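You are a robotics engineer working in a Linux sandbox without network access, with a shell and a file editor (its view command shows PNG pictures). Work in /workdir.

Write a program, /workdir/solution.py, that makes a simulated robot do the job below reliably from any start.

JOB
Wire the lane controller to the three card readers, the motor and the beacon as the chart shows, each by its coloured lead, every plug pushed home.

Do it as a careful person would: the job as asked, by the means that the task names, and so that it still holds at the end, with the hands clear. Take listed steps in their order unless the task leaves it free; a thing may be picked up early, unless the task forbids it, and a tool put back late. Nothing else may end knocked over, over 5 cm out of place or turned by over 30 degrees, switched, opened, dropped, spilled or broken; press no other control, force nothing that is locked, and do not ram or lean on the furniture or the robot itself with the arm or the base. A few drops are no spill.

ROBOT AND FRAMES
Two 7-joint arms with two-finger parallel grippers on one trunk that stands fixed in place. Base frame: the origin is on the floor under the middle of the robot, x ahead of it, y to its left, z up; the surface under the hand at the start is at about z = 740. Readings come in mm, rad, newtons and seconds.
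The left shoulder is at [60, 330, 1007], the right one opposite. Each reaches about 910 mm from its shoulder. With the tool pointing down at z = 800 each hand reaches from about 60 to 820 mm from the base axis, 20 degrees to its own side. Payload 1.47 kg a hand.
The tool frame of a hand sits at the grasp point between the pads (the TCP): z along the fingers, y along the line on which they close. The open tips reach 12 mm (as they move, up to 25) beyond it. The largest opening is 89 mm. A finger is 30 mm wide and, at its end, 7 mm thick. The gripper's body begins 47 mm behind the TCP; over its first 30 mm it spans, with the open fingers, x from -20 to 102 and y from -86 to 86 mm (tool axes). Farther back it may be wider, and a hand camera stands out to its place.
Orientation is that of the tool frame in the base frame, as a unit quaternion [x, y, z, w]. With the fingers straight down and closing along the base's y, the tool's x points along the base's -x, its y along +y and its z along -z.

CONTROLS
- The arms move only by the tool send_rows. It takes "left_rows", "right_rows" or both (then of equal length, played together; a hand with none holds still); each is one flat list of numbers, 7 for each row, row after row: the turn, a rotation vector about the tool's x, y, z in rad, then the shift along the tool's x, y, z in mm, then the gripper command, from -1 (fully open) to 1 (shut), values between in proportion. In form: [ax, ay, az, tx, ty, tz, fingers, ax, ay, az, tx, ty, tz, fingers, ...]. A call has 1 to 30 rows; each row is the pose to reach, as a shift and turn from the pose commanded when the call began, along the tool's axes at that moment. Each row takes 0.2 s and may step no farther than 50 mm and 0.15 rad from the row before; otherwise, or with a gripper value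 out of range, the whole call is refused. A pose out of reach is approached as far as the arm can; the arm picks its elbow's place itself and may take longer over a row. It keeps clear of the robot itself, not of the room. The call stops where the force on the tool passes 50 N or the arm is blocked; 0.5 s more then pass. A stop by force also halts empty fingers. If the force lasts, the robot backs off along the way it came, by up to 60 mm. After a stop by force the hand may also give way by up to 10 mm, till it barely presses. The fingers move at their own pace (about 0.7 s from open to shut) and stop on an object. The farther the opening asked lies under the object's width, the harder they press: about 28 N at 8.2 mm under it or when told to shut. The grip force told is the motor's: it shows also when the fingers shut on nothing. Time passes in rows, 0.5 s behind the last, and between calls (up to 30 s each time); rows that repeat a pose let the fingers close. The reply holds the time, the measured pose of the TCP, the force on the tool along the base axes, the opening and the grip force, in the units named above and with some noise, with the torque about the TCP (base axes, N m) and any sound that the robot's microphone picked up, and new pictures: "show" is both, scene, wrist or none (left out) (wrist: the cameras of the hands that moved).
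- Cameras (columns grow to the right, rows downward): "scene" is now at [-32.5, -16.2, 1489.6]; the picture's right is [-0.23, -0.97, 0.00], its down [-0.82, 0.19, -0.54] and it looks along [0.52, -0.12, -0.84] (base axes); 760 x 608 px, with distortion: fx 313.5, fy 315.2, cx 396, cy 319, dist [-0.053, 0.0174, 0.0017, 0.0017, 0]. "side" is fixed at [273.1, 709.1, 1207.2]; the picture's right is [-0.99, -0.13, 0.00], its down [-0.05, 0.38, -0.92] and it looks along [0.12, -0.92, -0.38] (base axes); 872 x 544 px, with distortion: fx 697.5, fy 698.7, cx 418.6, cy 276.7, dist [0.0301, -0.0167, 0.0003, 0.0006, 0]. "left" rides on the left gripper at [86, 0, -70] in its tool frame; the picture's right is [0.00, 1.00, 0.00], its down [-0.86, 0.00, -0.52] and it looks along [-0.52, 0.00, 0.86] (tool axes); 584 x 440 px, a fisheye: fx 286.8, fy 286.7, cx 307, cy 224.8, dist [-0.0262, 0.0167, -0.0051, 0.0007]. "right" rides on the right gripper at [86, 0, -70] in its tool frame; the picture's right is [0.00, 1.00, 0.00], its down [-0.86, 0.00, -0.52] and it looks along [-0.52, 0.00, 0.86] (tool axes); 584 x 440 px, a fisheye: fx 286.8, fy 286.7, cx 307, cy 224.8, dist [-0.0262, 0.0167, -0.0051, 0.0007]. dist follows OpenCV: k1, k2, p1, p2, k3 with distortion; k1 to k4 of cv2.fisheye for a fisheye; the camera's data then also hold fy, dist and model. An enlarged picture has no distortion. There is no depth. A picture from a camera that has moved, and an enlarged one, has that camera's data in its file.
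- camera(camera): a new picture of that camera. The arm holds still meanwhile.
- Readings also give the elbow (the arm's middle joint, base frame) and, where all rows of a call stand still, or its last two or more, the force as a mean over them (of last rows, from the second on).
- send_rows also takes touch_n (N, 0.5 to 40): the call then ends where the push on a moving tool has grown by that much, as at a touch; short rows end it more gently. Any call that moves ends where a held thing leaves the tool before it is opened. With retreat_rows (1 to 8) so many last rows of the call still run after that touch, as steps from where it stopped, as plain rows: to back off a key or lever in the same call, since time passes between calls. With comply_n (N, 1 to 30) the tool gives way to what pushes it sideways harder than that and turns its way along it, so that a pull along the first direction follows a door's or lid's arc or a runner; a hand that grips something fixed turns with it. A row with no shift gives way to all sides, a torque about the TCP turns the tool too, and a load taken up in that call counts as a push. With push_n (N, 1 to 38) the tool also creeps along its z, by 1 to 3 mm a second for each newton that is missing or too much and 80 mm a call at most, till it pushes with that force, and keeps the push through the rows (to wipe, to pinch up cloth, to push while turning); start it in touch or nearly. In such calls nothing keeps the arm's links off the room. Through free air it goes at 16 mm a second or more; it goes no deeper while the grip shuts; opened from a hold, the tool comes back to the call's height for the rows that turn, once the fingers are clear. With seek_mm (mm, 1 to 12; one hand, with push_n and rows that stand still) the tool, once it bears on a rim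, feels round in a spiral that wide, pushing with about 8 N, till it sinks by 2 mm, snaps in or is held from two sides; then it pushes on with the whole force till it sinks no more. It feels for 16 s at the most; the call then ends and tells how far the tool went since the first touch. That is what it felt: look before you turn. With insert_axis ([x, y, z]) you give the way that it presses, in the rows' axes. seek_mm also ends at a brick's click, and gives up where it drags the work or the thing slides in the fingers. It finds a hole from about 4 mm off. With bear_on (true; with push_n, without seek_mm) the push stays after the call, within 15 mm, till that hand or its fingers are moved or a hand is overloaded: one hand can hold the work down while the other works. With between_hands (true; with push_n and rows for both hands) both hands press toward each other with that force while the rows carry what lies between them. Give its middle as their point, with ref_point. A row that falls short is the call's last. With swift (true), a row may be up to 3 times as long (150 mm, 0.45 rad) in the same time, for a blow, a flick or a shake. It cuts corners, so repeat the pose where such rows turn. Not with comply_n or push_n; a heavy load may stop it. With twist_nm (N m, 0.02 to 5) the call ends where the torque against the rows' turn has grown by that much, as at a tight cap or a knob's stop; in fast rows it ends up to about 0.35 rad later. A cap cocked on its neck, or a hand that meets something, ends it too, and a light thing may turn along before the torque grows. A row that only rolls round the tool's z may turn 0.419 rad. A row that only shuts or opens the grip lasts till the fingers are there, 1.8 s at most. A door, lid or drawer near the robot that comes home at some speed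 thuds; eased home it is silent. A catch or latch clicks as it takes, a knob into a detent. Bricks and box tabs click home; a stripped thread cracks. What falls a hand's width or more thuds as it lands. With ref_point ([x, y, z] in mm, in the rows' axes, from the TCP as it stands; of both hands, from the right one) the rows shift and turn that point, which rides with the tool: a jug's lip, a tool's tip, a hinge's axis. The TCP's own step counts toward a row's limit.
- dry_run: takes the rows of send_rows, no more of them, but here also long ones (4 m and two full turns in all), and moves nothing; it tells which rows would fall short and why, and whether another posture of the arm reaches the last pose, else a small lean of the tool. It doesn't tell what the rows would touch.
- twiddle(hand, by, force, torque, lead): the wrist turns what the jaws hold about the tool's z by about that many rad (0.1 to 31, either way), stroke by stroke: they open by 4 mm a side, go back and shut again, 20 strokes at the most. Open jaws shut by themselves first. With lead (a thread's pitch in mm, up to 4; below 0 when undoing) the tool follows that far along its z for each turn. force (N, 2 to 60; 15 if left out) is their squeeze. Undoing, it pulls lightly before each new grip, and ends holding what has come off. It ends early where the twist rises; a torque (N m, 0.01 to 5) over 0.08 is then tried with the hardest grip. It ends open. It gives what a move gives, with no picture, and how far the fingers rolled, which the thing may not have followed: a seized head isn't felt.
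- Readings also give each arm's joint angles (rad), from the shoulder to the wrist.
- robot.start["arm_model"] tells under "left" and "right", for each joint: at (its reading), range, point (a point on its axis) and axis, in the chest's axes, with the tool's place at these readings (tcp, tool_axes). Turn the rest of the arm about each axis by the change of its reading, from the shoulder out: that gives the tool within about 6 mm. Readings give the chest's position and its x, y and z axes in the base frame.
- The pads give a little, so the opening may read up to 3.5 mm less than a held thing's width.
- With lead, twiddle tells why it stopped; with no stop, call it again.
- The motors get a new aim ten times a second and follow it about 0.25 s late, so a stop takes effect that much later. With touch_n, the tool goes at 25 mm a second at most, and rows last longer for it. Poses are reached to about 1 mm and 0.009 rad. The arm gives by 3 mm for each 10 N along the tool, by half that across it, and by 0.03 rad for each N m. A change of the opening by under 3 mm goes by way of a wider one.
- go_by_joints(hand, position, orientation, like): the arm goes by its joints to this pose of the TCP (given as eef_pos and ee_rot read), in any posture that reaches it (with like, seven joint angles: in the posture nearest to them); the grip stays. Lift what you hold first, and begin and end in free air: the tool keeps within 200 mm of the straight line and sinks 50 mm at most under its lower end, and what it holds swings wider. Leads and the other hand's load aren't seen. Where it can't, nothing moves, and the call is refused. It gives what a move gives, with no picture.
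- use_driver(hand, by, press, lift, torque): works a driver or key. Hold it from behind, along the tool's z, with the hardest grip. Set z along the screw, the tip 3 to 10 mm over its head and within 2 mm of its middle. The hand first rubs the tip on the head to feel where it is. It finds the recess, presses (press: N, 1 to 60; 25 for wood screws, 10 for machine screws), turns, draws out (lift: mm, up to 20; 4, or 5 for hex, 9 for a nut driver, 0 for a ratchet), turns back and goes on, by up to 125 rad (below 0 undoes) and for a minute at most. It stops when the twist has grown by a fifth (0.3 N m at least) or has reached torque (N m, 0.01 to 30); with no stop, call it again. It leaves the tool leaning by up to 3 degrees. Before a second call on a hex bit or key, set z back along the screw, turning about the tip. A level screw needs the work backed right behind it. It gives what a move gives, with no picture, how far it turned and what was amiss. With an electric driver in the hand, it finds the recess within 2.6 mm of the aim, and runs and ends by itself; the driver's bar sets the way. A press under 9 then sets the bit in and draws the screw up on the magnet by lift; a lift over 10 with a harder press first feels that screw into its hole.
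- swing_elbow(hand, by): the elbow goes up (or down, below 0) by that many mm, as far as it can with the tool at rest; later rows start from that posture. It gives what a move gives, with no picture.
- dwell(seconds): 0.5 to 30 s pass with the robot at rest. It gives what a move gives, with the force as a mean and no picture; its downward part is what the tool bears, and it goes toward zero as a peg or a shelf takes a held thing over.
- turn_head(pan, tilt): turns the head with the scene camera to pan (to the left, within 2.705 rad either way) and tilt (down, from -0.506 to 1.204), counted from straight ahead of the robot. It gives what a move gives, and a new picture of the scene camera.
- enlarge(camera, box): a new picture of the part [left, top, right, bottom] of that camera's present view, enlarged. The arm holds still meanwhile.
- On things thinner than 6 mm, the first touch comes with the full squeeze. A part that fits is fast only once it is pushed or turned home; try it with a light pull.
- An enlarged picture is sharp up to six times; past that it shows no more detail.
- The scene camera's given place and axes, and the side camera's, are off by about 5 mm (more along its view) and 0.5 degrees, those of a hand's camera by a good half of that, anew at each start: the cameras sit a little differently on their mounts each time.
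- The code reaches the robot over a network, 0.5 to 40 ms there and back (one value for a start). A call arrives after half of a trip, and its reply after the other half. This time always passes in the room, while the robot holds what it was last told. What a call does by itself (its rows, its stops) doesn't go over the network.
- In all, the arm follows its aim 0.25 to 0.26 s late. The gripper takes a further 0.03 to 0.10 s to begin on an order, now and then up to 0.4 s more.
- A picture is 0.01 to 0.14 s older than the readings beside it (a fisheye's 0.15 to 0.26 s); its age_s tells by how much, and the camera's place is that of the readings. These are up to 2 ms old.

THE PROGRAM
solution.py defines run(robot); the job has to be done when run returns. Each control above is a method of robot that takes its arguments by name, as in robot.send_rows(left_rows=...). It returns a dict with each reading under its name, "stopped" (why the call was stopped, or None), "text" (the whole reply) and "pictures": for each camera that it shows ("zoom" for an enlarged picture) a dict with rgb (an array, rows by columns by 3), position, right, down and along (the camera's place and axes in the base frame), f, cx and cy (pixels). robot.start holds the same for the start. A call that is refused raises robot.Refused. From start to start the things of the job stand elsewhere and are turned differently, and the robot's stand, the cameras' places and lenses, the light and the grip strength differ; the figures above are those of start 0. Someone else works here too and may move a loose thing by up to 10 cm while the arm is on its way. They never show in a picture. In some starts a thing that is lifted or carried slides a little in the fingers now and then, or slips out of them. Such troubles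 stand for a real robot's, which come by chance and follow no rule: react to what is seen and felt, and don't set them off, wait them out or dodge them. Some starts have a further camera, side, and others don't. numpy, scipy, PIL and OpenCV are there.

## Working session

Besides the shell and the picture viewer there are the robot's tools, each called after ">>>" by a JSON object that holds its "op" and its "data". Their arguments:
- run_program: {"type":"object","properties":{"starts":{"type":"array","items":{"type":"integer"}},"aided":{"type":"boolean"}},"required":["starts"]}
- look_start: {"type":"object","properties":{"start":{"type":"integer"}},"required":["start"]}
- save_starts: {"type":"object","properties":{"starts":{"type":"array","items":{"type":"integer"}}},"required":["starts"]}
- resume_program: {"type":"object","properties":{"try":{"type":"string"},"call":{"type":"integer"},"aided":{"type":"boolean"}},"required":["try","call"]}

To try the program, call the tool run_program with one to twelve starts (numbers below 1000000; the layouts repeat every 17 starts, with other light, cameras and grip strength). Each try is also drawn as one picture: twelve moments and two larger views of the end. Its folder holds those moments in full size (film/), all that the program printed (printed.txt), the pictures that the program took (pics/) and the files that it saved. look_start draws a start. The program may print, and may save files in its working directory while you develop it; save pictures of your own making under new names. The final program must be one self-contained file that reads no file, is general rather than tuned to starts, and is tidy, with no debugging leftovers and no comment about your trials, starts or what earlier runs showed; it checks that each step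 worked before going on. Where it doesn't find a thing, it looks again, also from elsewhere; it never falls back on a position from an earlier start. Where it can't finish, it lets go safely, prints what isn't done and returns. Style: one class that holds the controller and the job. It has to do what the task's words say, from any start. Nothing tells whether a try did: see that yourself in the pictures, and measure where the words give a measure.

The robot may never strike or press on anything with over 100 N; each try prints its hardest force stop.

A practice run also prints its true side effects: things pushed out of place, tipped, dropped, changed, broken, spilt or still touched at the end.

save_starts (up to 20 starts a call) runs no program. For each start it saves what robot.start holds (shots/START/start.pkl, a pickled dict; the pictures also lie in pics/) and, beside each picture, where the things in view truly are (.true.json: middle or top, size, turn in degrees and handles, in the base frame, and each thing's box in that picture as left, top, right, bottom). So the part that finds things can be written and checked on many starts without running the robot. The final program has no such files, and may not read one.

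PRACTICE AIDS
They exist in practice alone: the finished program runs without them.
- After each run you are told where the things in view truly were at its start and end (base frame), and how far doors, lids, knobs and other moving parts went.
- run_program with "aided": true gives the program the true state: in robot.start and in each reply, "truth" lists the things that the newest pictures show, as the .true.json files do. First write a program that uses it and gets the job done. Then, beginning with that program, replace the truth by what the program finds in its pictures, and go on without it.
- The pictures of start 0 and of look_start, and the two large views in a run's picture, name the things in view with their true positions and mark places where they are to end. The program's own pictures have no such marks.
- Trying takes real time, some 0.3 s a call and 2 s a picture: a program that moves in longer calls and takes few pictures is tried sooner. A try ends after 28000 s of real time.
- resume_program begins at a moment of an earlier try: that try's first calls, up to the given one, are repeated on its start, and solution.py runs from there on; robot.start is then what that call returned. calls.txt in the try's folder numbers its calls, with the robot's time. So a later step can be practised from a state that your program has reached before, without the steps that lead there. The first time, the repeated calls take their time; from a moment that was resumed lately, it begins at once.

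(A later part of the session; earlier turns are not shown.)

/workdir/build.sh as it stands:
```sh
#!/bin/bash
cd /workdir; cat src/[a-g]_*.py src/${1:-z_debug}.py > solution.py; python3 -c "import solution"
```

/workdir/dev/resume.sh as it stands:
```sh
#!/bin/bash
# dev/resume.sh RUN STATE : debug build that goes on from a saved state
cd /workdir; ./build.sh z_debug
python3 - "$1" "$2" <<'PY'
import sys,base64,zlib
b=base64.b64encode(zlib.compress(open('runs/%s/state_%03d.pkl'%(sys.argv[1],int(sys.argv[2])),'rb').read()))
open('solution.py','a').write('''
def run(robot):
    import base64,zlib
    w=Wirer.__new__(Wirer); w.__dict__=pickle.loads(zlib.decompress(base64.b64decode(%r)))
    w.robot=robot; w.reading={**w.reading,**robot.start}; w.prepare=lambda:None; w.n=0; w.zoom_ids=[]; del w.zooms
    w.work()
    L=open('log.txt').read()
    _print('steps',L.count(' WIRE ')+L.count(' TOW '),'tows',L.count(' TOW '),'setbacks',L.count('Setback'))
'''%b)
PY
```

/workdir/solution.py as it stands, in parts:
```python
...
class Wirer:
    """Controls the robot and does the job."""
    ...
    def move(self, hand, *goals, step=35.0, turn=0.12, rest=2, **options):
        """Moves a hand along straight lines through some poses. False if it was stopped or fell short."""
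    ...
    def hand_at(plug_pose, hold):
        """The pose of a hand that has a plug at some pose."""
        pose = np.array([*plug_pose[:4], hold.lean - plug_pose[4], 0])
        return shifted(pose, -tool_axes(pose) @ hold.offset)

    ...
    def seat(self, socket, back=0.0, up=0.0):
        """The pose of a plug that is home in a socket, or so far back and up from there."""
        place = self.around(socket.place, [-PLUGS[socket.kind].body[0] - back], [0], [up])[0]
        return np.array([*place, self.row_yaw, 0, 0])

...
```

>>> {"op": "resume_program", "data": {"try": "033_start1081", "call": 468}}

```text
start 1081: the program ran to its end; ended at 988 s after 39 calls; force stops 0; side effects: none; picture: runs/034_start1081/film.png
truly, at the start (base frame, mm): yellow lead middle [650.0, 191.0, 743.0]; yellow plug middle [632.0, 53.0, 747.0], turned -179.0 degrees; yellow plug middle [672.0, 54.0, 747.0], turned -179.0 degrees; green lead middle [478.0, 383.0, 745.0]; green plug middle [427.0, 254.0, 747.0], turned 171.0 degrees; green plug middle [465.0, 245.0, 747.0], turned 164.0 degrees; blue lead middle [494.0, 339.0, 753.0]; blue plug middle [514.0, 185.0, 748.0], turned -120.0 degrees; blue plug middle [555.0, 198.0, 748.0], turned -114.0 degrees; red lead middle [372.0, -70.0, 736.0]; red plug middle [430.0, 54.0, 747.0], turned -34.0 degrees; red plug middle [463.0, 31.0, 747.0], turned -34.0 degrees; orange lead middle [642.0, -183.0, 743.0]; orange plug middle [577.0, -66.0, 747.0], turned 28.0 degrees; orange plug middle [612.0, -47.0, 747.0], turned 28.0 degrees
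truly, at the end (base frame, mm): yellow lead middle [655.0, 308.0, 760.0]; yellow plug middle [702.0, 350.0, 780.0], turned -90.0 degrees; yellow plug middle [702.0, 172.0, 780.0], turned -90.0 degrees; green lead middle [577.0, 171.0, 756.0]; green plug middle [702.0, 126.0, 781.0], turned -90.0 degrees; green plug middle [702.0, 270.0, 780.0], turned -88.0 degrees; blue lead middle [577.0, 256.0, 758.0]; blue plug middle [702.0, 80.0, 780.0], turned -92.0 degrees; blue plug middle [702.0, 430.0, 780.0], turned -89.0 degrees; red lead middle [588.0, -108.0, 762.0]; red plug middle [701.0, 34.0, 781.0], turned -90.0 degrees; red plug middle [700.0, -250.0, 780.0], turned -90.0 degrees; orange lead middle [570.0, -64.0, 757.0]; orange plug middle [701.0, -12.0, 780.0], turned -90.0 degrees; orange plug middle [701.0, -130.0, 780.0], turned -90.0 degrees
Done: every plug is home.
steps 2 tows 0 setbacks 0
```

```bash
cd /workdir && cut -c1-330 runs/034_start1081/log.txt; grep -E '^#' runs/034_start1081/moves.txt | cut -c1-330
```

```text
#2 t908 survey wired 1111011111
      . green [593.6 249.2 747.   80.    0.    0. ] fit 0.91 fl
#2 t908 WIRE green [593.6 249.2 747.   80.    0.    0. ] fit 0.91 fl -> 4 left 0.1
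   propped fit green [592.9 249.3 748.1  77.4   6.1   0. ] fit 0.91
   propped fit green [592.3 246.7 747.4 257.4   2.8   0. ] fit 0.79
   #7 t916 inspected green [592.9 249.3 747.   77.4   0.    0. ] fit 0.91 fl
   #10 t922 lowered miss [ 0.9 -0.2  0.2  0.1 -0.2  0.1] [1.0, 0.7, 2.7]
   #11 t923 took 17.3 asked 17.0 0.5
   #12 t924 took 16.0 asked 0 27.7
   held [ 5.7 -0.6  0.   1.1 -0.1  0. ] fit 0.87
   snap stopped in row 20  [': [7.0, -0.1, 0.9]']
   #18 t944 pushed [ 0.4 -0.1  0.5 -0.3  2.1  0. ] True None
#24 t951 survey wired 1101111111
      . green [700.1 269.7 779.5   0.1   0.    0. ] fit 0.91 IN
#24 t951 WIRE green [700.1 269.7 779.5   0.1   0.    0. ] fit 0.91 IN -> 2 left 0.26
   #27 t956 inspected green [700.7 268.6 779.5   1.5   0.    0. ] fit 0.91
   #30 t961 lowered miss [-0.2  0.2  0.1  0.1 -0.1 -0.1] [0.0, -0.3, -1.1]
   #31 t963 took 16.0 asked 0 27.8
   snap None ['h: [0.3, 1.2, 0.3]']
   #33 t982 pushed [ 0.9 -0.2  0.5  1.8  1.1  0. ] True None
#39 t988 survey wired 1111111111
Done: every plug is home.
#3 t912.6 go_by_joints left 0 [547.2 153.8 905.1  79.9   5.9   0. ] [0.368, 0.236, 0.017, 1.929, -0.124, 1.002, 1.847] w 24.1 0.0 F [0.1, 0.8, 0.6] []
#4 t914.3 send_rows left 6 [574.4 143.1 833.4  80.2   5.9  -0.1] [0.374, 0.428, 0.01, 1.873, -0.138, 0.866, 1.873] w 24.1 0.0 F [-0.1, 0.8, -0.4] ["left joints allow a turn about the tool's z of: [5.411, -1.92]"]
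#6 t916.2 send_rows left 6 [590.4 242.2 830.7  77.3   5.6   0.2] [0.225, 0.394, -0.033, 1.941, -0.117, 0.812, 1.625] w 24.1 0.0 F [-0.8, 0.5, 0.4] ["left joints allow a turn about the tool's z of: [5.236, -2.094]"]
#8 t918.3 send_rows left 5 [590.4 241.5 792.   77.5   5.6  -0.1] [0.232, 0.463, -0.04, 1.965, -0.126, 0.714, 1.644] w 24.1 0.1 F [0.0, -0.4, -0.7] ["left joints allow a turn about the tool's z of: [5.236, -2.094]"]
#9 t920.4 send_rows left 8 [590.  243.9 772.1  77.5   5.7  -0.2] [0.232, 0.501, -0.044, 1.972, -0.127, 0.667, 1.646] w 24.1 0.5 F [0.1, 0.6, 0.9] ["left joints allow a turn about the tool's z of: [5.236, -2.094]"]
#10 t921.5 send_rows left 3 [590.5 242.3 770.5  77.5   5.5   0.1] [0.23, 0.51, -0.042, 1.963, -0.124, 0.672, 1.644] w 24.1 0.6 F [1.0, 0.7, 2.7] ["left joints allow a turn about the tool's z of: [5.236, -2.094]"]
#11 t923.0 send_rows left 4 [590.1 242.1 770.5  77.7   5.5   0.1] [0.232, 0.508, -0.042, 1.967, -0.124, 0.67, 1.646] w 17.3 0.5 F [0.9, -0.3, 1.1] ["left joints allow a turn about the tool's z of: [5.236, -2.094]"]
#12 t924.5 send_rows left 4 [590.5 242.2 770.2  77.1   5.6  -0.1] [0.23, 0.508, -0.042, 1.969, -0.126, 0.665, 1.639] w 16.0 27.7 F [3.2, 0.2, 2.9] ["left joints allow a turn about the tool's z of: [5.236, -2.094]"]
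#13 t934.0 send_rows left 26 [661.1 125.9 826.1   0.5   5.5   0.1] [0.154, 0.654, 0.23, 1.574, -0.23, 0.848, 0.485] w 16.0 28.0 F [0.2, 1.1, 0.5] ["left joints allow a turn about the tool's z of: [3.84, -3.142]"]
#15 t936.8 send_rows left 10 [669.7 126.  803.7   0.    5.5   0.1] [0.159, 0.716, 0.22, 1.541, -0.241, 0.82, 0.476] w 16.0 28.0 F [0.1, -0.6, 0.0] ["left joints allow a turn about the tool's z of: [3.84, -3.142]"]
#16 t937.9 send_rows left 3 [670.3 126.  802.6   0.    5.5   0.1] [0.159, 0.719, 0.22, 1.538, -0.241, 0.819, 0.476] w 16.0 28.1 F [0.1, 0.3, 0.0] ["left joints allow a turn about the tool's z of: [3.84, -3.142]"]
#17 t942.3 send_rows left 30 [688.1 125.5 804.2  -0.2   3.7   0.8] [0.171, 0.801, 0.215, 1.381, -0.232, 0.93, 0.447] w 16.0 27.8 F [-2.4, -0.3, -0.4] ["left joints allow a turn about the tool's z of: [3.84, -3.142]", 'the left tool went since the first touch: [7.0, -0.1, 0.9]', 'heard: snap', 'stopped in row 20 (left hand): it s
#18 t944.0 send_rows left 6 [688.1 125.5 804.1  -0.2   3.6   0.8] [0.171, 0.801, 0.213, 1.379, -0.232, 0.932, 0.447] w 16.0 27.9 F [-0.4, -0.3, 0.5] ["left joints allow a turn about the tool's z of: [3.84, -3.142]"]
#19 t946.0 send_rows left 4 [688.1 125.5 804.1  -0.2   3.6   0.8] [0.171, 0.801, 0.213, 1.379, -0.232, 0.932, 0.447] w 23.9 0.0 F [0.9, -0.4, 0.2] ["left joints allow a turn about the tool's z of: [3.84, -3.142]"]
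#20 t947.3 send_rows left 4 [686.3 125.9 837.7  -0.3   3.6   0. ] [0.159, 0.744, 0.229, 1.381, -0.209, 0.981, 0.429] w 23.9 0.0 F [0.1, -0.4, 0.1] ["left joints allow a turn about the tool's z of: [3.84, -2.967]"]
#21 t948.5 send_rows left 3 [657.6 133.9 906.4  -0.2   3.4   0.1] [0.134, 0.56, 0.248, 1.478, -0.173, 1.066, 0.417] w 23.9 0.1 F [0.3, -0.9, 0.6] ["left joints allow a turn about the tool's z of: [3.84, -2.793]"]
#22 t950.7 go_by_joints left 0 [ 299.7  460.1 1020.3    0.1    0.2   -0.1] [-0.476, -0.724, -0.016, 2.503, -0.009, 1.361, -0.487] w 23.9 0.0 F [-0.5, 0.1, 0.8] []
#25 t953.6 go_by_joints left 0 [559.3 273.8 904.8  -0.   14.9  -0.1] [0.03, 0.028, 0.091, 2.285, -0.058, 0.569, 0.166] w 23.9 0.0 F [-1.4, 0.0, 0.1] []
#26 t955.9 send_rows left 5 [590.  267.5 863.6   0.1  14.9  -0.1] [0.038, 0.199, 0.084, 2.204, -0.098, 0.48, 0.201] w 23.9 0.1 F [-0.6, -0.4, -0.6] ["left joints allow a turn about the tool's z of: [3.84, -2.967]"]
#28 t958.2 send_rows left 7 [688.2 269.6 825.1   1.4  14.8   0.4] [0.091, 0.546, 0.014, 1.803, -0.091, 0.539, 0.199] w 23.9 0.1 F [0.5, -0.1, 0.0] ["left joints allow a turn about the tool's z of: [3.84, -3.491]"]
#29 t960.3 send_rows left 8 [691.3 267.8 803.2   1.6  14.8  -0.1] [0.087, 0.595, 0.017, 1.796, -0.084, 0.496, 0.197] w 23.9 0.1 F [-0.9, 0.6, 0.0] ["left joints allow a turn about the tool's z of: [3.84, -3.491]"]
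#30 t961.4 send_rows left 3 [689.7 268.5 802.3   1.6  14.8  -0.1] [0.086, 0.593, 0.017, 1.801, -0.084, 0.49, 0.195] w 23.9 0.1 F [0.0, -0.3, -1.1] ["left joints allow a turn about the tool's z of: [3.84, -3.491]"]
#31 t962.9 send_rows left 4 [689.7 268.9 802.2   1.6  14.8  -0.1] [0.086, 0.593, 0.017, 1.801, -0.084, 0.492, 0.195] w 16.0 27.8 F [-0.5, 0.4, 0.0] ["left joints allow a turn about the tool's z of: [3.84, -3.491]"]
#32 t980.0 send_rows left 30 [690.4 270.1 802.8   1.9  13.9  -2.7] [0.038, 0.599, 0.059, 1.787, -0.035, 0.511, 0.15] w 16.0 27.4 F [-9.8, 5.0, -0.7] ["left joints allow a turn about the tool's z of: [3.84, -3.491]", 'the left tool went since the first touch: [0.3, 1.2, 0.3]']
#33 t981.8 send_rows left 6 [690.5 270.1 802.9   1.9  13.8  -2.5] [0.04, 0.6, 0.058, 1.784, -0.035, 0.517, 0.15] w 16.0 27.7 F [-11.9, 5.1, 0.7] ["left joints allow a turn about the tool's z of: [3.84, -3.491]"]
#34 t983.7 send_rows left 4 [690.4 270.1 802.8   1.8  13.6  -2.4] [0.04, 0.599, 0.058, 1.784, -0.037, 0.518, 0.15] w 24.0 0.0 F [0.0, -0.2, -0.5] ["left joints allow a turn about the tool's z of: [3.84, -3.491]"]
#35 t985.1 send_rows left 4 [686.3 265.6 839.5   1.8  14.8  -0.5] [0.086, 0.517, 0.024, 1.805, -0.073, 0.565, 0.195] w 24.0 0.2 F [0.1, -0.3, 0.5] ["left joints allow a turn about the tool's z of: [3.84, -3.491]"]
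#36 t986.3 send_rows left 3 [655.6 269.  903.6   1.8  14.7  -0.3] [0.08, 0.325, 0.031, 1.895, -0.063, 0.668, 0.187] w 24.0 0.0 F [-0.6, -0.4, -0.4] ["left joints allow a turn about the tool's z of: [3.84, -3.491]"]
#37 t988.3 go_by_joints left 0 [ 299.8  460.1 1019.6    0.2   -0.1   -0.2] [-0.478, -0.719, -0.014, 2.499, -0.009, 1.365, -0.483] w 24.0 0.0 F [-0.2, 0.1, -0.3] []
```

```bash
cd /workdir && dev/resume.sh 033_start1081 470 && python3 - <<'PY'
s=open('solution.py').read()
s+='''
_c2=Wirer.call
def call2(w,control,**a):
    if 'seek_mm' in a and not getattr(w,'faked',0):
        w.faked=1
        sock=[s for s in w.sockets if not s.pushed][0]
        w.move(w.held.hand,w.hand_at(w.seat(sock,1.0),w.held.hold),step=1.5)
        w.faked=2
        return w.reading
    if getattr(w,'faked',0)==2:
        w.faked=3
        return {**w.reading,'stopped':None}
    return _c2(w,control,**a)
Wirer.call=call2
'''
open('solution.py','w').write(s)
PY
```

```text
(no output)
```

>>> {"op": "resume_program", "data": {"try": "033_start1081", "call": 468}}

```text
start 1081: the program ran to its end; ended at 978 s after 38 calls; force stops 0; side effects: none; picture: runs/035_start1081/film.png
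truly, at the start (base frame, mm): yellow lead middle [650.0, 191.0, 743.0]; yellow plug middle [632.0, 53.0, 747.0], turned -179.0 degrees; yellow plug middle [672.0, 54.0, 747.0], turned -179.0 degrees; green lead middle [478.0, 383.0, 745.0]; green plug middle [427.0, 254.0, 747.0], turned 171.0 degrees; green plug middle [465.0, 245.0, 747.0], turned 164.0 degrees; blue lead middle [494.0, 339.0, 753.0]; blue plug middle [514.0, 185.0, 748.0], turned -120.0 degrees; blue plug middle [555.0, 198.0, 748.0], turned -114.0 degrees; red lead middle [372.0, -70.0, 736.0]; red plug middle [430.0, 54.0, 747.0], turned -34.0 degrees; red plug middle [463.0, 31.0, 747.0], turned -34.0 degrees; orange lead middle [642.0, -183.0, 743.0]; orange plug middle [577.0, -66.0, 747.0], turned 28.0 degrees; orange plug middle [612.0, -47.0, 747.0], turned 28.0 degrees
truly, at the end (base frame, mm): yellow lead middle [655.0, 308.0, 760.0]; yellow plug middle [702.0, 350.0, 780.0], turned -90.0 degrees; yellow plug middle [702.0, 172.0, 780.0], turned -90.0 degrees; green lead middle [577.0, 172.0, 756.0]; green plug middle [702.0, 126.0, 781.0], turned -90.0 degrees; green plug middle [702.0, 269.0, 780.0], turned -89.0 degrees; blue lead middle [577.0, 256.0, 758.0]; blue plug middle [702.0, 80.0, 780.0], turned -92.0 degrees; blue plug middle [702.0, 430.0, 780.0], turned -89.0 degrees; red lead middle [588.0, -108.0, 762.0]; red plug middle [701.0, 34.0, 781.0], turned -90.0 degrees; red plug middle [700.0, -250.0, 780.0], turned -90.0 degrees; orange lead middle [570.0, -64.0, 757.0]; orange plug middle [701.0, -12.0, 780.0], turned -90.0 degrees; orange plug middle [701.0, -130.0, 780.0], turned -90.0 degrees
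Done: every plug is home.
steps 2 tows 0 setbacks 1
```

```bash
cd /workdir && cut -c1-330 runs/035_start1081/log.txt; ./build.sh z_final
```

```text
#2 t908 survey wired 1111011111
      . green [593.6 249.1 747.   79.9   0.    0. ] fit 0.90 fl
#2 t908 WIRE green [593.6 249.1 747.   79.9   0.    0. ] fit 0.90 fl -> 4 left 0.1
   propped fit green [592.9 249.3 748.   77.4   5.8   0. ] fit 0.90
   propped fit green [592.3 246.6 747.2 257.5   2.5   0. ] fit 0.79
   #7 t916 inspected green [592.9 249.3 747.   77.4   0.    0. ] fit 0.90 fl
   #10 t922 lowered miss [-0.1 -0.6  0.8 -0.1 -0.2 -0.3] [0.7, -0.2, 1.2]
   #11 t923 took 17.2 asked 17.0 0.4
   #12 t925 took 16.0 asked 0 27.7
   held [ 5.7 -0.6  0.   1.4 -0.6  0. ] fit 0.87
   #17 t941 pushed [-4.2 -0.1  0.5 -0.1  0.1  0. ] True -inf
Setback: the green plug didn't snap home.
#23 t948 survey wired 1111011111
      . green [696.4 125.8 780.    0.1   0.    0. ] fit 0.90 IN
#23 t948 WIRE green [696.4 125.8 780.    0.1   0.    0. ] fit 0.90 IN -> 4 left 0.26
   #26 t954 inspected green [695.9 124.9 780.    0.2   0.    0. ] fit 0.92
   #29 t959 lowered miss [ 0.2  0.1 -0.2  0.1 -0.1 -0. ] [-0.5, 0.7, 0.4]
   #30 t961 took 16.0 asked 0 28.7
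   snap stopped in row 30  ['h: [5.0, 0.0, 0.4]']
   #32 t971 pushed [ 0.7 -0.3  0.1 -0.1  1.2  0. ] True None
#38 t978 survey wired 1111111111
Done: every plug is home.
```

>>> {"op": "run_program", "data": {"starts": [1105,1106,1107,1108,1109,1110,1111,1112,1113,1114,1115,1116]}}

```text
start 1105: the program ran to its end; ended at 599 s after 295 calls; force stops 0; side effects: none; picture: runs/036_start1105/film.png
truly, at the start (base frame, mm): yellow lead middle [485.0, 57.0, 743.0]; yellow plug middle [472.0, -81.0, 747.0], turned -177.0 degrees; yellow plug middle [512.0, -79.0, 747.0], turned -177.0 degrees; green lead middle [318.0, -9.0, 747.0]; green plug middle [281.0, -141.0, 747.0], turned 172.0 degrees; green plug middle [320.0, -147.0, 747.0], turned 172.0 degrees; blue lead middle [317.0, 145.0, 743.0]; blue plug middle [359.0, -6.0, 747.0], turned -157.0 degrees; blue plug middle [396.0, 10.0, 747.0], turned -157.0 degrees; red lead middle [338.0, -366.0, 743.0]; red plug middle [328.0, -229.0, 747.0], turned -4.0 degrees; red plug middle [368.0, -232.0, 747.0], turned -4.0 degrees; orange lead middle [397.0, -296.0, 743.0]; orange plug middle [420.0, -158.0, 747.0], turned -37.0 degrees; orange plug middle [452.0, -182.0, 747.0], turned -37.0 degrees
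truly, at the end (base frame, mm): yellow lead middle [444.0, 69.0, 761.0]; yellow plug middle [552.0, 150.0, 780.0], turned -90.0 degrees; yellow plug middle [552.0, -28.0, 780.0], turned -90.0 degrees; green lead middle [419.0, 1.0, 762.0]; green plug middle [553.0, -74.0, 780.0], turned -90.0 degrees; green plug middle [552.0, 70.0, 780.0], turned -90.0 degrees; blue lead middle [430.0, 55.0, 759.0]; blue plug middle [552.0, -120.0, 780.0], turned -90.0 degrees; blue plug middle [552.0, 230.0, 780.0], turned -90.0 degrees; red lead middle [438.0, -308.0, 762.0]; red plug middle [551.0, -166.0, 781.0], turned -90.0 degrees; red plug middle [551.0, -450.0, 780.0], turned -90.0 degrees; orange lead middle [423.0, -294.0, 757.0]; orange plug middle [550.0, -212.0, 781.0], turned -89.0 degrees; orange plug middle [551.0, -330.0, 780.0], turned -90.0 degrees
Setback: a lead lies across the blue plug.
Done: every plug is home.

start 1106: the program ran to its end; ended at 645 s after 318 calls; force stops 0; side effects: none; picture: runs/036_start1106/film.png
truly, at the start (base frame, mm): yellow lead middle [666.0, 214.0, 743.0]; yellow plug middle [644.0, 75.0, 747.0], turned 176.0 degrees; yellow plug middle [674.0, 78.0, 747.0], turned 179.0 degrees; green lead middle [492.0, 24.0, 743.0]; green plug middle [456.0, -95.0, 747.0], turned 147.0 degrees; green plug middle [490.0, -117.0, 747.0], turned 147.0 degrees; blue lead middle [590.0, 235.0, 743.0]; blue plug middle [520.0, 96.0, 747.0], turned 161.0 degrees; blue plug middle [558.0, 83.0, 747.0], turned 161.0 degrees; red lead middle [583.0, -204.0, 743.0]; red plug middle [594.0, -67.0, 747.0], turned -13.0 degrees; red plug middle [631.0, -77.0, 747.0], turned -15.0 degrees; orange lead middle [613.0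, -321.0, 743.0]; orange plug middle [651.0, -189.0, 747.0], turned -17.0 degrees; orange plug middle [675.0, -202.0, 747.0], turned -28.0 degrees
truly, at the end (base frame, mm): yellow lead middle [588.0, 117.0, 759.0]; yellow plug middle [702.0, 200.0, 780.0], turned -90.0 degrees; yellow plug middle [702.0, 22.0, 781.0], turned -90.0 degrees; green lead middle [574.0, 27.0, 759.0]; green plug middle [702.0, -24.0, 780.0], turned -91.0 degrees; green plug middle [703.0, 120.0, 780.0], turned -90.0 degrees; blue lead middle [580.0, 106.0, 758.0]; blue plug middle [702.0, -70.0, 780.0], turned -91.0 degrees; blue plug middle [702.0, 280.0, 780.0], turned -89.0 degrees; red lead middle [596.0, -255.0, 756.0]; red plug middle [700.0, -116.0, 781.0], turned -90.0 degrees; red plug middle [700.0, -400.0, 781.0], turned -90.0 degrees; orange lead middle [580.0, -217.0, 770.0]; orange plug middle [701.0, -280.0, 780.0], turned -89.0 degrees; orange plug middle [701.0, -162.0, 780.0], turned 90.0 degrees
Done: every plug is home.

start 1107: the program ran to its end; ended at 622 s after 322 calls; force stops 0; side effects: none; picture: runs/036_start1107/film.png
truly, at the start (base frame, mm): yellow lead middle [543.0, 330.0, 743.0]; yellow plug middle [560.0, 192.0, 747.0], turned -165.0 degrees; yellow plug middle [598.0, 203.0, 747.0], turned -165.0 degrees; green lead middle [374.0, 264.0, 744.0]; green plug middle [322.0, 140.0, 747.0], turned 176.0 degrees; green plug middle [363.0, 120.0, 747.0], turned 167.0 degrees; blue lead middle [399.0, 288.0, 745.0]; blue plug middle [420.0, 132.0, 747.0], turned -166.0 degrees; blue plug middle [458.0, 143.0, 747.0], turned -165.0 degrees; red lead middle [441.0, -117.0, 743.0]; red plug middle [387.0, 9.0, 747.0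], turned 15.0 degrees; red plug middle [426.0, 20.0, 747.0], turned 15.0 degrees; orange lead middle [523.0, -95.0, 743.0]; orange plug middle [522.0, 42.0, 747.0], turned -8.0 degrees; orange plug middle [562.0, 37.0, 747.0], turned -8.0 degrees
truly, at the end (base frame, mm): yellow lead middle [494.0, 284.0, 755.0]; yellow plug middle [602.0, 350.0, 780.0], turned -91.0 degrees; yellow plug middle [602.0, 172.0, 780.0], turned -91.0 degrees; green lead middle [470.0, 202.0, 761.0]; green plug middle [602.0, 126.0, 780.0], turned -90.0 degrees; green plug middle [602.0, 270.0, 780.0], turned -90.0 degrees; blue lead middle [507.0, 258.0, 762.0]; blue plug middle [603.0, 80.0, 780.0], turned -90.0 degrees; blue plug middle [603.0, 430.0, 780.0], turned -90.0 degrees; red lead middle [506.0, -109.0, 773.0]; red plug middle [600.0, 34.0, 781.0], turned -90.0 degrees; red plug middle [600.0, -250.0, 781.0], turned -90.0 degrees; orange lead middle [524.0, -139.0, 777.0]; orange plug middle [600.0, -130.0, 780.0], turned -91.0 degrees; orange plug middle [601.0, -12.0, 780.0], turned -89.0 degrees
Setback: the left hand has no room there.
Setback: the yellow lead doesn't lie free where it was to be pinched.
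Done: every plug is home.

start 1108: the program ran to its end; ended at 538 s after 271 calls; force stops 0; side effects: none; picture: runs/036_start1108/film.png
truly, at the start (base frame, mm): yellow lead middle [596.0, 38.0, 743.0]; yellow plug middle [600.0, -103.0, 747.0], turned -151.0 degrees; yellow plug middle [635.0, -84.0, 747.0], turned -151.0 degrees; green lead middle [452.0, 238.0, 743.0]; green plug middle [452.0, 98.0, 747.0], turned -172.0 degrees; green plug middle [491.0, 104.0, 747.0], turned -172.0 degrees; blue lead middle [552.0, 148.0, 743.0]; blue plug middle [527.0, -7.0, 747.0], turned 178.0 degrees; blue plug middle [567.0, -8.0, 747.0], turned 178.0 degrees; red lead middle [482.0, -255.0, 743.0]; red plug middle [490.0, -118.0, 747.0], turned -12.0 degrees; red plug middle [529.0, -126.0, 747.0], turned -12.0 degrees; orange lead middle [616.0, -335.0, 743.0]; orange plug middle [559.0, -210.0, 747.0], turned 16.0 degrees; orange plug middle [598.0, -199.0, 747.0], turned 16.0 degrees
truly, at the end (base frame, mm): yellow lead middle [598.0, 109.0, 761.0]; yellow plug middle [702.0, 22.0, 780.0], turned -90.0 degrees; yellow plug middle [702.0, 200.0, 780.0], turned -88.0 degrees; green lead middle [570.0, 50.0, 760.0]; green plug middle [702.0, -24.0, 781.0], turned -90.0 degrees; green plug middle [702.0, 120.0, 780.0], turned -90.0 degrees; blue lead middle [602.0, 131.0, 759.0]; blue plug middle [702.0, -69.0, 780.0], turned -92.0 degrees; blue plug middle [702.0, 280.0, 780.0], turned -90.0 degrees; red lead middle [588.0, -258.0, 763.0]; red plug middle [701.0, -116.0, 781.0], turned -90.0 degrees; red plug middle [701.0, -400.0, 781.0], turned -90.0 degrees; orange lead middle [570.0, -230.0, 757.0]; orange plug middle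 [701.0, -162.0, 780.0], turned -88.0 degrees; orange plug middle [701.0, -280.0, 780.0], turned -90.0 degrees
Done: every plug is home.

start 1109: the program ran to its end; ended at 701 s after 346 calls; force stops 0; side effects: none; picture: runs/036_start1109/film.png
truly, at the start (base frame, mm): yellow lead middle [582.0, 287.0, 743.0]; yellow plug middle [535.0, 164.0, 747.0], turned 154.0 degrees; yellow plug middle [571.0, 146.0, 747.0], turned 154.0 degrees; green lead middle [278.0, 52.0, 739.0]; green plug middle [326.0, -79.0, 747.0], turned -152.0 degrees; green plug middle [361.0, -60.0, 747.0], turned -152.0 degrees; blue lead middle [525.0, 130.0, 743.0]; blue plug middle [556.0, 17.0, 747.0], turned 154.0 degrees; blue plug middle [592.0, 0.0, 747.0], turned 154.0 degrees; red lead middle [517.0, -323.0, 743.0]; red plug middle [488.0, -189.0, 747.0], turned 4.0 degrees; red plug middle [528.0, -186.0, 747.0], turned 4.0 degrees; orange lead middle [425.0, -151.0, 743.0]; orange plug middle [411.0, -14.0, 747.0], turned -3.0 degrees; orange plug middle [451.0, -16.0, 747.0], turned -3.0 degrees
truly, at the end (base frame, mm): yellow lead middle [487.0, 164.0, 757.0]; yellow plug middle [602.0, 250.0, 780.0], turned -89.0 degrees; yellow plug middle [602.0, 72.0, 780.0], turned -91.0 degrees; green lead middle [470.0, 100.0, 760.0]; green plug middle [602.0, 26.0, 780.0], turned -90.0 degrees; green plug middle [602.0, 170.0, 780.0], turned -90.0 degrees; blue lead middle [509.0, 159.0, 765.0]; blue plug middle [602.0, 330.0, 780.0], turned -90.0 degrees; blue plug middle [602.0, -20.0, 780.0], turned -90.0 degrees; red lead middle [489.0, -208.0, 760.0]; red plug middle [600.0, -66.0, 781.0], turned -90.0 degrees; red plug middle [601.0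, -350.0, 780.0], turned -90.0 degrees; orange lead middle [469.0, -174.0, 760.0]; orange plug middle [601.0, -112.0, 781.0], turned -90.0 degrees; orange plug middle [601.0, -230.0, 781.0], turned -90.0 degrees
Done: every plug is home.

start 1110: the program ran to its end; ended at 563 s after 288 calls; force stops 0; side effects: none; picture: runs/036_start1110/film.png
truly, at the start (base frame, mm): yellow lead middle [499.0, 94.0, 743.0]; yellow plug middle [539.0, -40.0, 747.0], turned -154.0 degrees; yellow plug middle [575.0, -21.0, 747.0], turned -156.0 degrees; green lead middle [309.0, 163.0, 743.0]; green plug middle [311.0, 24.0, 747.0], turned -171.0 degrees; green plug middle [351.0, 30.0, 747.0], turned -171.0 degrees; blue lead middle [456.0, 191.0, 744.0]; blue plug middle [397.0, 47.0, 747.0], turned 165.0 degrees; blue plug middle [433.0, 36.0, 747.0], turned 171.0 degrees; red lead middle [327.0, -243.0, 743.0]; red plug middle [324.0, -106.0, 747.0], turned -7.0 degrees; red plug middle [364.0, -111.0, 747.0], turned -7.0 degrees; orange lead middle [502.0, -398.0, 743.0]; orange plug middle [502.0, -261.0, 747.0], turned -8.0 degrees; orange plug middle [542.0, -267.0, 747.0], turned -8.0 degrees
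truly, at the end (base frame, mm): yellow lead middle [493.0, 118.0, 758.0]; yellow plug middle [602.0, 200.0, 780.0], turned -89.0 degrees; yellow plug middle [602.0, 22.0, 780.0], turned -91.0 degrees; green lead middle [470.0, 50.0, 760.0]; green plug middle [602.0, -24.0, 781.0], turned -90.0 degrees; green plug middle [602.0, 120.0, 780.0], turned -90.0 degrees; blue lead middle [480.0, 105.0, 759.0]; blue plug middle [602.0, -70.0, 780.0], turned -90.0 degrees; blue plug middle [602.0, 280.0, 780.0], turned -90.0 degrees; red lead middle [488.0, -258.0, 763.0]; red plug middle [601.0, -116.0, 781.0], turned -90.0 degrees; red plug middle [601.0, -400.0, 780.0], turned -90.0 degrees; orange lead middle [469.0, -222.0, 758.0]; orange plug middle [601.0, -162.0, 780.0], turned -90.0 degrees; orange plug middle [601.0, -280.0, 780.0], turned -90.0 degrees
Done: every plug is home.

start 1111: the program ran to its end; ended at 1674 s after 920 calls; force stops 0; side effects: none; picture: runs/036_start1111/film.png
truly, at the start (base frame, mm): yellow lead middle [685.0, 290.0, 751.0]; yellow plug middle [641.0, 162.0, 747.0], turned 163.0 degrees; yellow plug middle [680.0, 150.0, 747.0], turned 163.0 degrees; green lead middle [384.0, 302.0, 740.0]; green plug middle [431.0, 171.0, 747.0], turned -152.0 degrees; green plug middle [466.0, 190.0, 747.0], turned -152.0 degrees; blue lead middle [601.0, 261.0, 743.0]; blue plug middle [521.0, 127.0, 747.0], turned 157.0 degrees; blue plug middle [557.0, 111.0, 747.0], turned 157.0 degrees; red lead middle [502.0, -267.0, 743.0]; red plug middle [492.0, -131.0, 747.0], turned -4.0 degrees; red plug middle [532.0, -134.0, 747.0], turned -4.0 degrees; orange lead middle [583.0, -122.0, 743.0]; orange plug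 middle [592.0, 17.0, 747.0], turned -19.0 degrees; orange plug middle [630.0, 4.0, 747.0], turned -19.0 degrees
truly, at the end (base frame, mm): yellow lead middle [584.0, 206.0, 765.0]; yellow plug middle [702.0, 300.0, 780.0], turned -90.0 degrees; yellow plug middle [701.0, 122.0, 781.0], turned -90.0 degrees; green lead middle [571.0, 146.0, 760.0]; green plug middle [702.0, 76.0, 781.0], turned -91.0 degrees; green plug middle [702.0, 220.0, 780.0], turned -90.0 degrees; blue lead middle [585.0, 196.0, 761.0]; blue plug middle [702.0, 30.0, 780.0], turned -91.0 degrees; blue plug middle [702.0, 380.0, 780.0], turned -88.0 degrees; red lead middle [604.0, -178.0, 760.0]; red plug middle [701.0, -16.0, 780.0], turned -89.0 degrees; red plug middle [700.0, -300.0, 780.0], turned -90.0 degrees; orange lead middle [571.0, -127.0, 759.0]; orange plug middle [701.0, -62.0, 780.0], turned -90.0 degrees; orange plug middle [700.0, -180.0, 781.0], turned -91.0 degrees
Setback: the yellow plug stands on its narrow side.
Setback: the yellow plug stands on its narrow side.
Setback: the yellow plug stands on its narrow side.
Setback: the yellow plug stands on its narrow side.
Setback: the yellow plug stands on its narrow side.
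Setback: the yellow plug stands on its narrow side.
Setback: the yellow plug stands on its narrow side.
Setback: the left hand met something.
Setback: the yellow plug stands on its narrow side.
Setback: the yellow plug stands on its narrow side.
Setback: the yellow plug stands on its narrow side.
Setback: the yellow plug stands on its narrow side.
Setback: the yellow plug stands on its narrow side.
Setback: the yellow plug stands on its narrow side.
Setback: the yellow plug stands on its narrow side.
Setback: the yellow plug stands on its narrow side.
Setback: the yellow plug stands on its narrow side.
Done: every plug is home.

start 1112: the program ran to its end; ended at 522 s after 271 calls; force stops 0; side effects: none; picture: runs/036_start1112/film.png
truly, at the start (base frame, mm): yellow lead middle [466.0, 182.0, 743.0]; yellow plug middle [500.0, 45.0, 747.0], turned -144.0 degrees; yellow plug middle [532.0, 68.0, 747.0], turned -144.0 degrees; green lead middle [316.0, 181.0, 743.0]; green plug middle [327.0, 43.0, 747.0], turned -167.0 degrees; green plug middle [366.0, 52.0, 747.0], turned -167.0 degrees; blue lead middle [399.0, 280.0, 743.0]; blue plug middle [396.0, 124.0, 747.0], turned -174.0 degrees; blue plug middle [436.0, 128.0, 747.0], turned -174.0 degrees; red lead middle [459.0, -141.0, 743.0]; red plug middle [387.0, -24.0, 747.0], turned 21.0 degrees; red plug middle [424.0, -8.0, 747.0], turned 23.0 degrees; orange lead middle [423.0, -201.0, 745.0]; orange plug middle [483.0, -81.0, 747.0], turned -35.0 degrees; orange plug middle [516.0, -96.0, 747.0], turned -37.0 degrees
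truly, at the end (base frame, mm): yellow lead middle [479.0, 213.0, 764.0]; yellow plug middle [602.0, 122.0, 780.0], turned -90.0 degrees; yellow plug middle [602.0, 300.0, 780.0], turned -90.0 degrees; green lead middle [474.0, 180.0, 778.0]; green plug middle [602.0, 76.0, 781.0], turned -91.0 degrees; green plug middle [602.0, 220.0, 780.0], turned -90.0 degrees; blue lead middle [479.0, 205.0, 777.0]; blue plug middle [602.0, 31.0, 780.0], turned -91.0 degrees; blue plug middle [602.0, 380.0, 780.0], turned -89.0 degrees; red lead middle [508.0, -157.0, 766.0]; red plug middle [601.0, -16.0, 781.0], turned -90.0 degrees; red plug middle [601.0, -300.0, 781.0], turned -90.0 degrees; orange lead middle [475.0, -149.0, 756.0]; orange plug middle [600.0, -62.0, 780.0], turned -88.0 degrees; orange plug middle [601.0, -180.0, 780.0], turned -90.0 degrees
Done: every plug is home.

start 1113: the program ran to its end; ended at 541 s after 269 calls; force stops 0; side effects: none; picture: runs/036_start1113/film.png
truly, at the start (base frame, mm): yellow lead middle [468.0, 156.0, 743.0]; yellow plug middle [447.0, 19.0, 747.0], turned 179.0 degrees; yellow plug middle [487.0, 18.0, 747.0], turned -179.0 degrees; green lead middle [308.0, 228.0, 743.0]; green plug middle [279.0, 92.0, 747.0], turned 176.0 degrees; green plug middle [319.0, 89.0, 747.0], turned 176.0 degrees; blue lead middle [503.0, 68.0, 743.0]; blue plug middle [441.0, -76.0, 747.0], turned 164.0 degrees; blue plug middle [480.0, -86.0, 747.0], turned 164.0 degrees; red lead middle [421.0, -305.0, 743.0]; red plug middle [396.0, -171.0, 747.0], turned 2.0 degrees; red plug middle [436.0, -169.0, 747.0], turned 2.0 degrees; orange lead middle [330.0, -149.0, 743.0]; orange plug middle [356.0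, -14.0, 747.0], turned -19.0 degrees; orange plug middle [394.0, -27.0, 747.0], turned -19.0 degrees
truly, at the end (base frame, mm): yellow lead middle [432.0, 175.0, 758.0]; yellow plug middle [552.0, 73.0, 780.0], turned -92.0 degrees; yellow plug middle [552.0, 250.0, 780.0], turned -90.0 degrees; green lead middle [419.0, 102.0, 763.0]; green plug middle [552.0, 26.0, 781.0], turned -90.0 degrees; green plug middle [552.0, 170.0, 780.0], turned -90.0 degrees; blue lead middle [476.0, 145.0, 767.0]; blue plug middle [552.0, -20.0, 780.0], turned -90.0 degrees; blue plug middle [552.0, 330.0, 780.0], turned -90.0 degrees; red lead middle [439.0, -208.0, 761.0]; red plug middle [551.0, -66.0, 781.0], turned -90.0 degrees; red plug middle [551.0, -350.0, 780.0], turned -90.0 degrees; orange lead middle [419.0, -174.0, 761.0]; orange plug middle [550.0, -112.0, 781.0], turned -90.0 degrees; orange plug middle [551.0, -230.0, 780.0], turned -90.0 degrees
Done: every plug is home.

start 1114: the program ran to its end; ended at 825 s after 439 calls; force stops 0; side effects: none; picture: runs/036_start1114/film.png
truly, at the start (base frame, mm): yellow lead middle [531.0, 165.0, 743.0]; yellow plug middle [523.0, 27.0, 747.0], turned -175.0 degrees; yellow plug middle [563.0, 30.0, 747.0], turned -175.0 degrees; green lead middle [352.0, 216.0, 743.0]; green plug middle [339.0, 77.0, 747.0], turned -177.0 degrees; green plug middle [379.0, 79.0, 747.0], turned -177.0 degrees; blue lead middle [478.0, 58.0, 743.0]; blue plug middle [519.0, -47.0, 747.0], turned 153.0 degrees; blue plug middle [555.0, -65.0, 747.0], turned 153.0 degrees; red lead middle [360.0, -270.0, 743.0]; red plug middle [391.0, -136.0, 747.0], turned -21.0 degrees; red plug middle [428.0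, -151.0, 747.0], turned -21.0 degrees; orange lead middle [593.0, -270.0, 743.0]; orange plug middle [551.0, -150.0, 747.0], turned 30.0 degrees; orange plug middle [586.0, -130.0, 747.0], turned 30.0 degrees
truly, at the end (base frame, mm): yellow lead middle [499.0, 140.0, 757.0]; yellow plug middle [602.0, 201.0, 780.0], turned -92.0 degrees; yellow plug middle [602.0, 23.0, 780.0], turned -92.0 degrees; green lead middle [471.0, 48.0, 755.0]; green plug middle [602.0, -24.0, 780.0], turned -90.0 degrees; green plug middle [602.0, 120.0, 780.0], turned -90.0 degrees; blue lead middle [516.0, 86.0, 768.0]; blue plug middle [602.0, 280.0, 780.0], turned -90.0 degrees; blue plug middle [602.0, -70.0, 780.0], turned -90.0 degrees; red lead middle [489.0, -258.0, 762.0]; red plug middle [600.0, -116.0, 781.0], turned -90.0 degrees; red plug middle [601.0, -400.0, 780.0], turned -90.0 degrees; orange lead middle [482.0, -224.0, 758.0]; orange plug middle [600.0, -280.0, 781.0], turned -89.0 degrees; orange plug middle [601.0, -162.0, 780.0], turned -90.0 degrees
Setback: the blue lead doesn't lie free where it was to be pinched.
Setback: the blue lead doesn't lie free where it was to be pinched.
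Setback: the blue lead doesn't lie free where it was to be pinched.
Setback: the blue lead doesn't lie free where it was to be pinched.
Setback: the right hand met something.
Setback: a lead lies across the blue plug.
Setback: a lead lies across the blue plug.
Setback: a lead lies across the blue plug.
Done: every plug is home.

start 1115: the program ran to its end; ended at 777 s after 411 calls; force stops 0; side effects: none; picture: runs/036_start1115/film.png
truly, at the start (base frame, mm): yellow lead middle [650.0, 192.0, 743.0]; yellow plug middle [632.0, 54.0, 747.0], turned -179.0 degrees; yellow plug middle [672.0, 54.0, 747.0], turned -179.0 degrees; green lead middle [478.0, 383.0, 745.0]; green plug middle [427.0, 254.0, 747.0], turned 171.0 degrees; green plug middle [465.0, 245.0, 747.0], turned 164.0 degrees; blue lead middle [493.0, 339.0, 753.0]; blue plug middle [514.0, 185.0, 748.0], turned -120.0 degrees; blue plug middle [555.0, 198.0, 748.0], turned -114.0 degrees; red lead middle [372.0, -70.0, 736.0]; red plug middle [430.0, 54.0, 747.0], turned -34.0 degrees; red plug middle [463.0, 31.0, 747.0], turned -34.0 degrees; orange lead middle [642.0, -183.0, 743.0]; orange plug middle [577.0, -66.0, 747.0], turned 28.0 degrees; orange plug middle [612.0, -47.0, 747.0], turned 28.0 degrees
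truly, at the end (base frame, mm): yellow lead middle [654.0, 306.0, 761.0]; yellow plug middle [702.0, 350.0, 780.0], turned -90.0 degrees; yellow plug middle [702.0, 172.0, 781.0], turned -90.0 degrees; green lead middle [575.0, 176.0, 758.0]; green plug middle [702.0, 126.0, 781.0], turned -90.0 degrees; green plug middle [702.0, 270.0, 780.0], turned -91.0 degrees; blue lead middle [577.0, 256.0, 759.0]; blue plug middle [702.0, 81.0, 780.0], turned -92.0 degrees; blue plug middle [702.0, 430.0, 780.0], turned -89.0 degrees; red lead middle [588.0, -108.0, 762.0]; red plug middle [700.0, 34.0, 781.0], turned -89.0 degrees; red plug middle [701.0, -250.0, 780.0], turned -90.0 degrees; orange lead middle [570.0, -64.0, 758.0]; orange plug middle [700.0, -12.0, 781.0], turned -90.0 degrees; orange plug middle [701.0, -130.0, 780.0], turned -90.0 degrees
Setback: the blue plug stands on its narrow side.
Setback: the blue plug stands on its narrow side.
Setback: the green plug doesn't lie on the table.
Setback: the green plug doesn't lie on the table.
Setback: the green lead doesn't lie free where it was to be pinched.
Done: every plug is home.

start 1116: the program ran to its end; ended at 1729 s after 983 calls; force stops 0; side effects: none; picture: runs/036_start1116/film.png
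truly, at the start (base frame, mm): yellow lead middle [498.0, 185.0, 743.0]; yellow plug middle [532.0, 47.0, 747.0], turned -160.0 degrees; yellow plug middle [567.0, 67.0, 747.0], turned -155.0 degrees; green lead middle [395.0, 205.0, 744.0]; green plug middle [336.0, 79.0, 747.0], turned 160.0 degrees; green plug middle [371.0, 69.0, 749.0], turned 161.0 degrees; blue lead middle [402.0, 94.0, 743.0]; blue plug middle [476.0, -43.0, 747.0], turned -145.0 degrees; blue plug middle [510.0, -20.0, 747.0], turned -145.0 degrees; red lead middle [413.0, -206.0, 743.0]; red plug middle [354.0, -82.0, 747.0], turned 17.0 degrees; red plug middle [392.0, -71.0, 747.0], turned 17.0 degrees; orange lead middle [514.0, -317.0, 743.0]; orange plug middle [498.0, -180.0, 747.0], turned -2.0 degrees; orange plug middle [538.0, -181.0, 747.0], turned -2.0 degrees
truly, at the end (base frame, mm): yellow lead middle [493.0, 180.0, 757.0]; yellow plug middle [602.0, 250.0, 780.0], turned -90.0 degrees; yellow plug middle [602.0, 73.0, 780.0], turned -91.0 degrees; green lead middle [509.0, 116.0, 764.0]; green plug middle [602.0, 170.0, 780.0], turned -89.0 degrees; green plug middle [490.0, -21.0, 752.0], turned 13.0 degrees; blue lead middle [482.0, 152.0, 755.0]; blue plug middle [602.0, -19.0, 780.0], turned -91.0 degrees; blue plug middle [602.0, 330.0, 780.0], turned -88.0 degrees; red lead middle [499.0, -212.0, 759.0]; red plug middle [601.0, -66.0, 781.0], turned -90.0 degrees; red plug middle [601.0, -350.0, 781.0], turned -90.0 degrees; orange lead middle [470.0, -183.0, 757.0]; orange plug middle [601.0, -112.0, 780.0], turned -89.0 degrees; orange plug middle [601.0, -230.0, 780.0], turned -90.0 degrees
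Setback: a lead lies across the green plug.
Setback: the green lead doesn't lie free where it was to be pinched.
Setback: a lead lies across the green plug.
Setback: the green plug stands on its narrow side.
Setback: the green plug stands on its narrow side.
Setback: the green plug stands on its narrow side.
Setback: the green plug stands on its narrow side.
Setback: the green plug stands on its narrow side.
Setback: the left hand didn't get hold of the green lead.
Setback: the green plug stands on its narrow side.
Setback: the green plug stands on its narrow side.
Setback: the green plug stands on its narrow side.
Setback: the left hand didn't get hold of the green lead.
Setback: the left hand didn't get hold of the green lead.
Setback: the left hand didn't get hold of the green lead.
Setback: the green plug stands on its narrow side.
Setback: the green plug stands on its narrow side.
Setback: the green plug stands on its narrow side.
Setback: the green plug stands on its narrow side.
Setback: the green plug stands on its narrow side.
Setback: the green plug stands on its narrow side.
Setback: the green plug stands on its narrow side.
Setback: the green lead doesn't lie free where it was to be pinched.
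Not done: these leads aren't wired: green.
```

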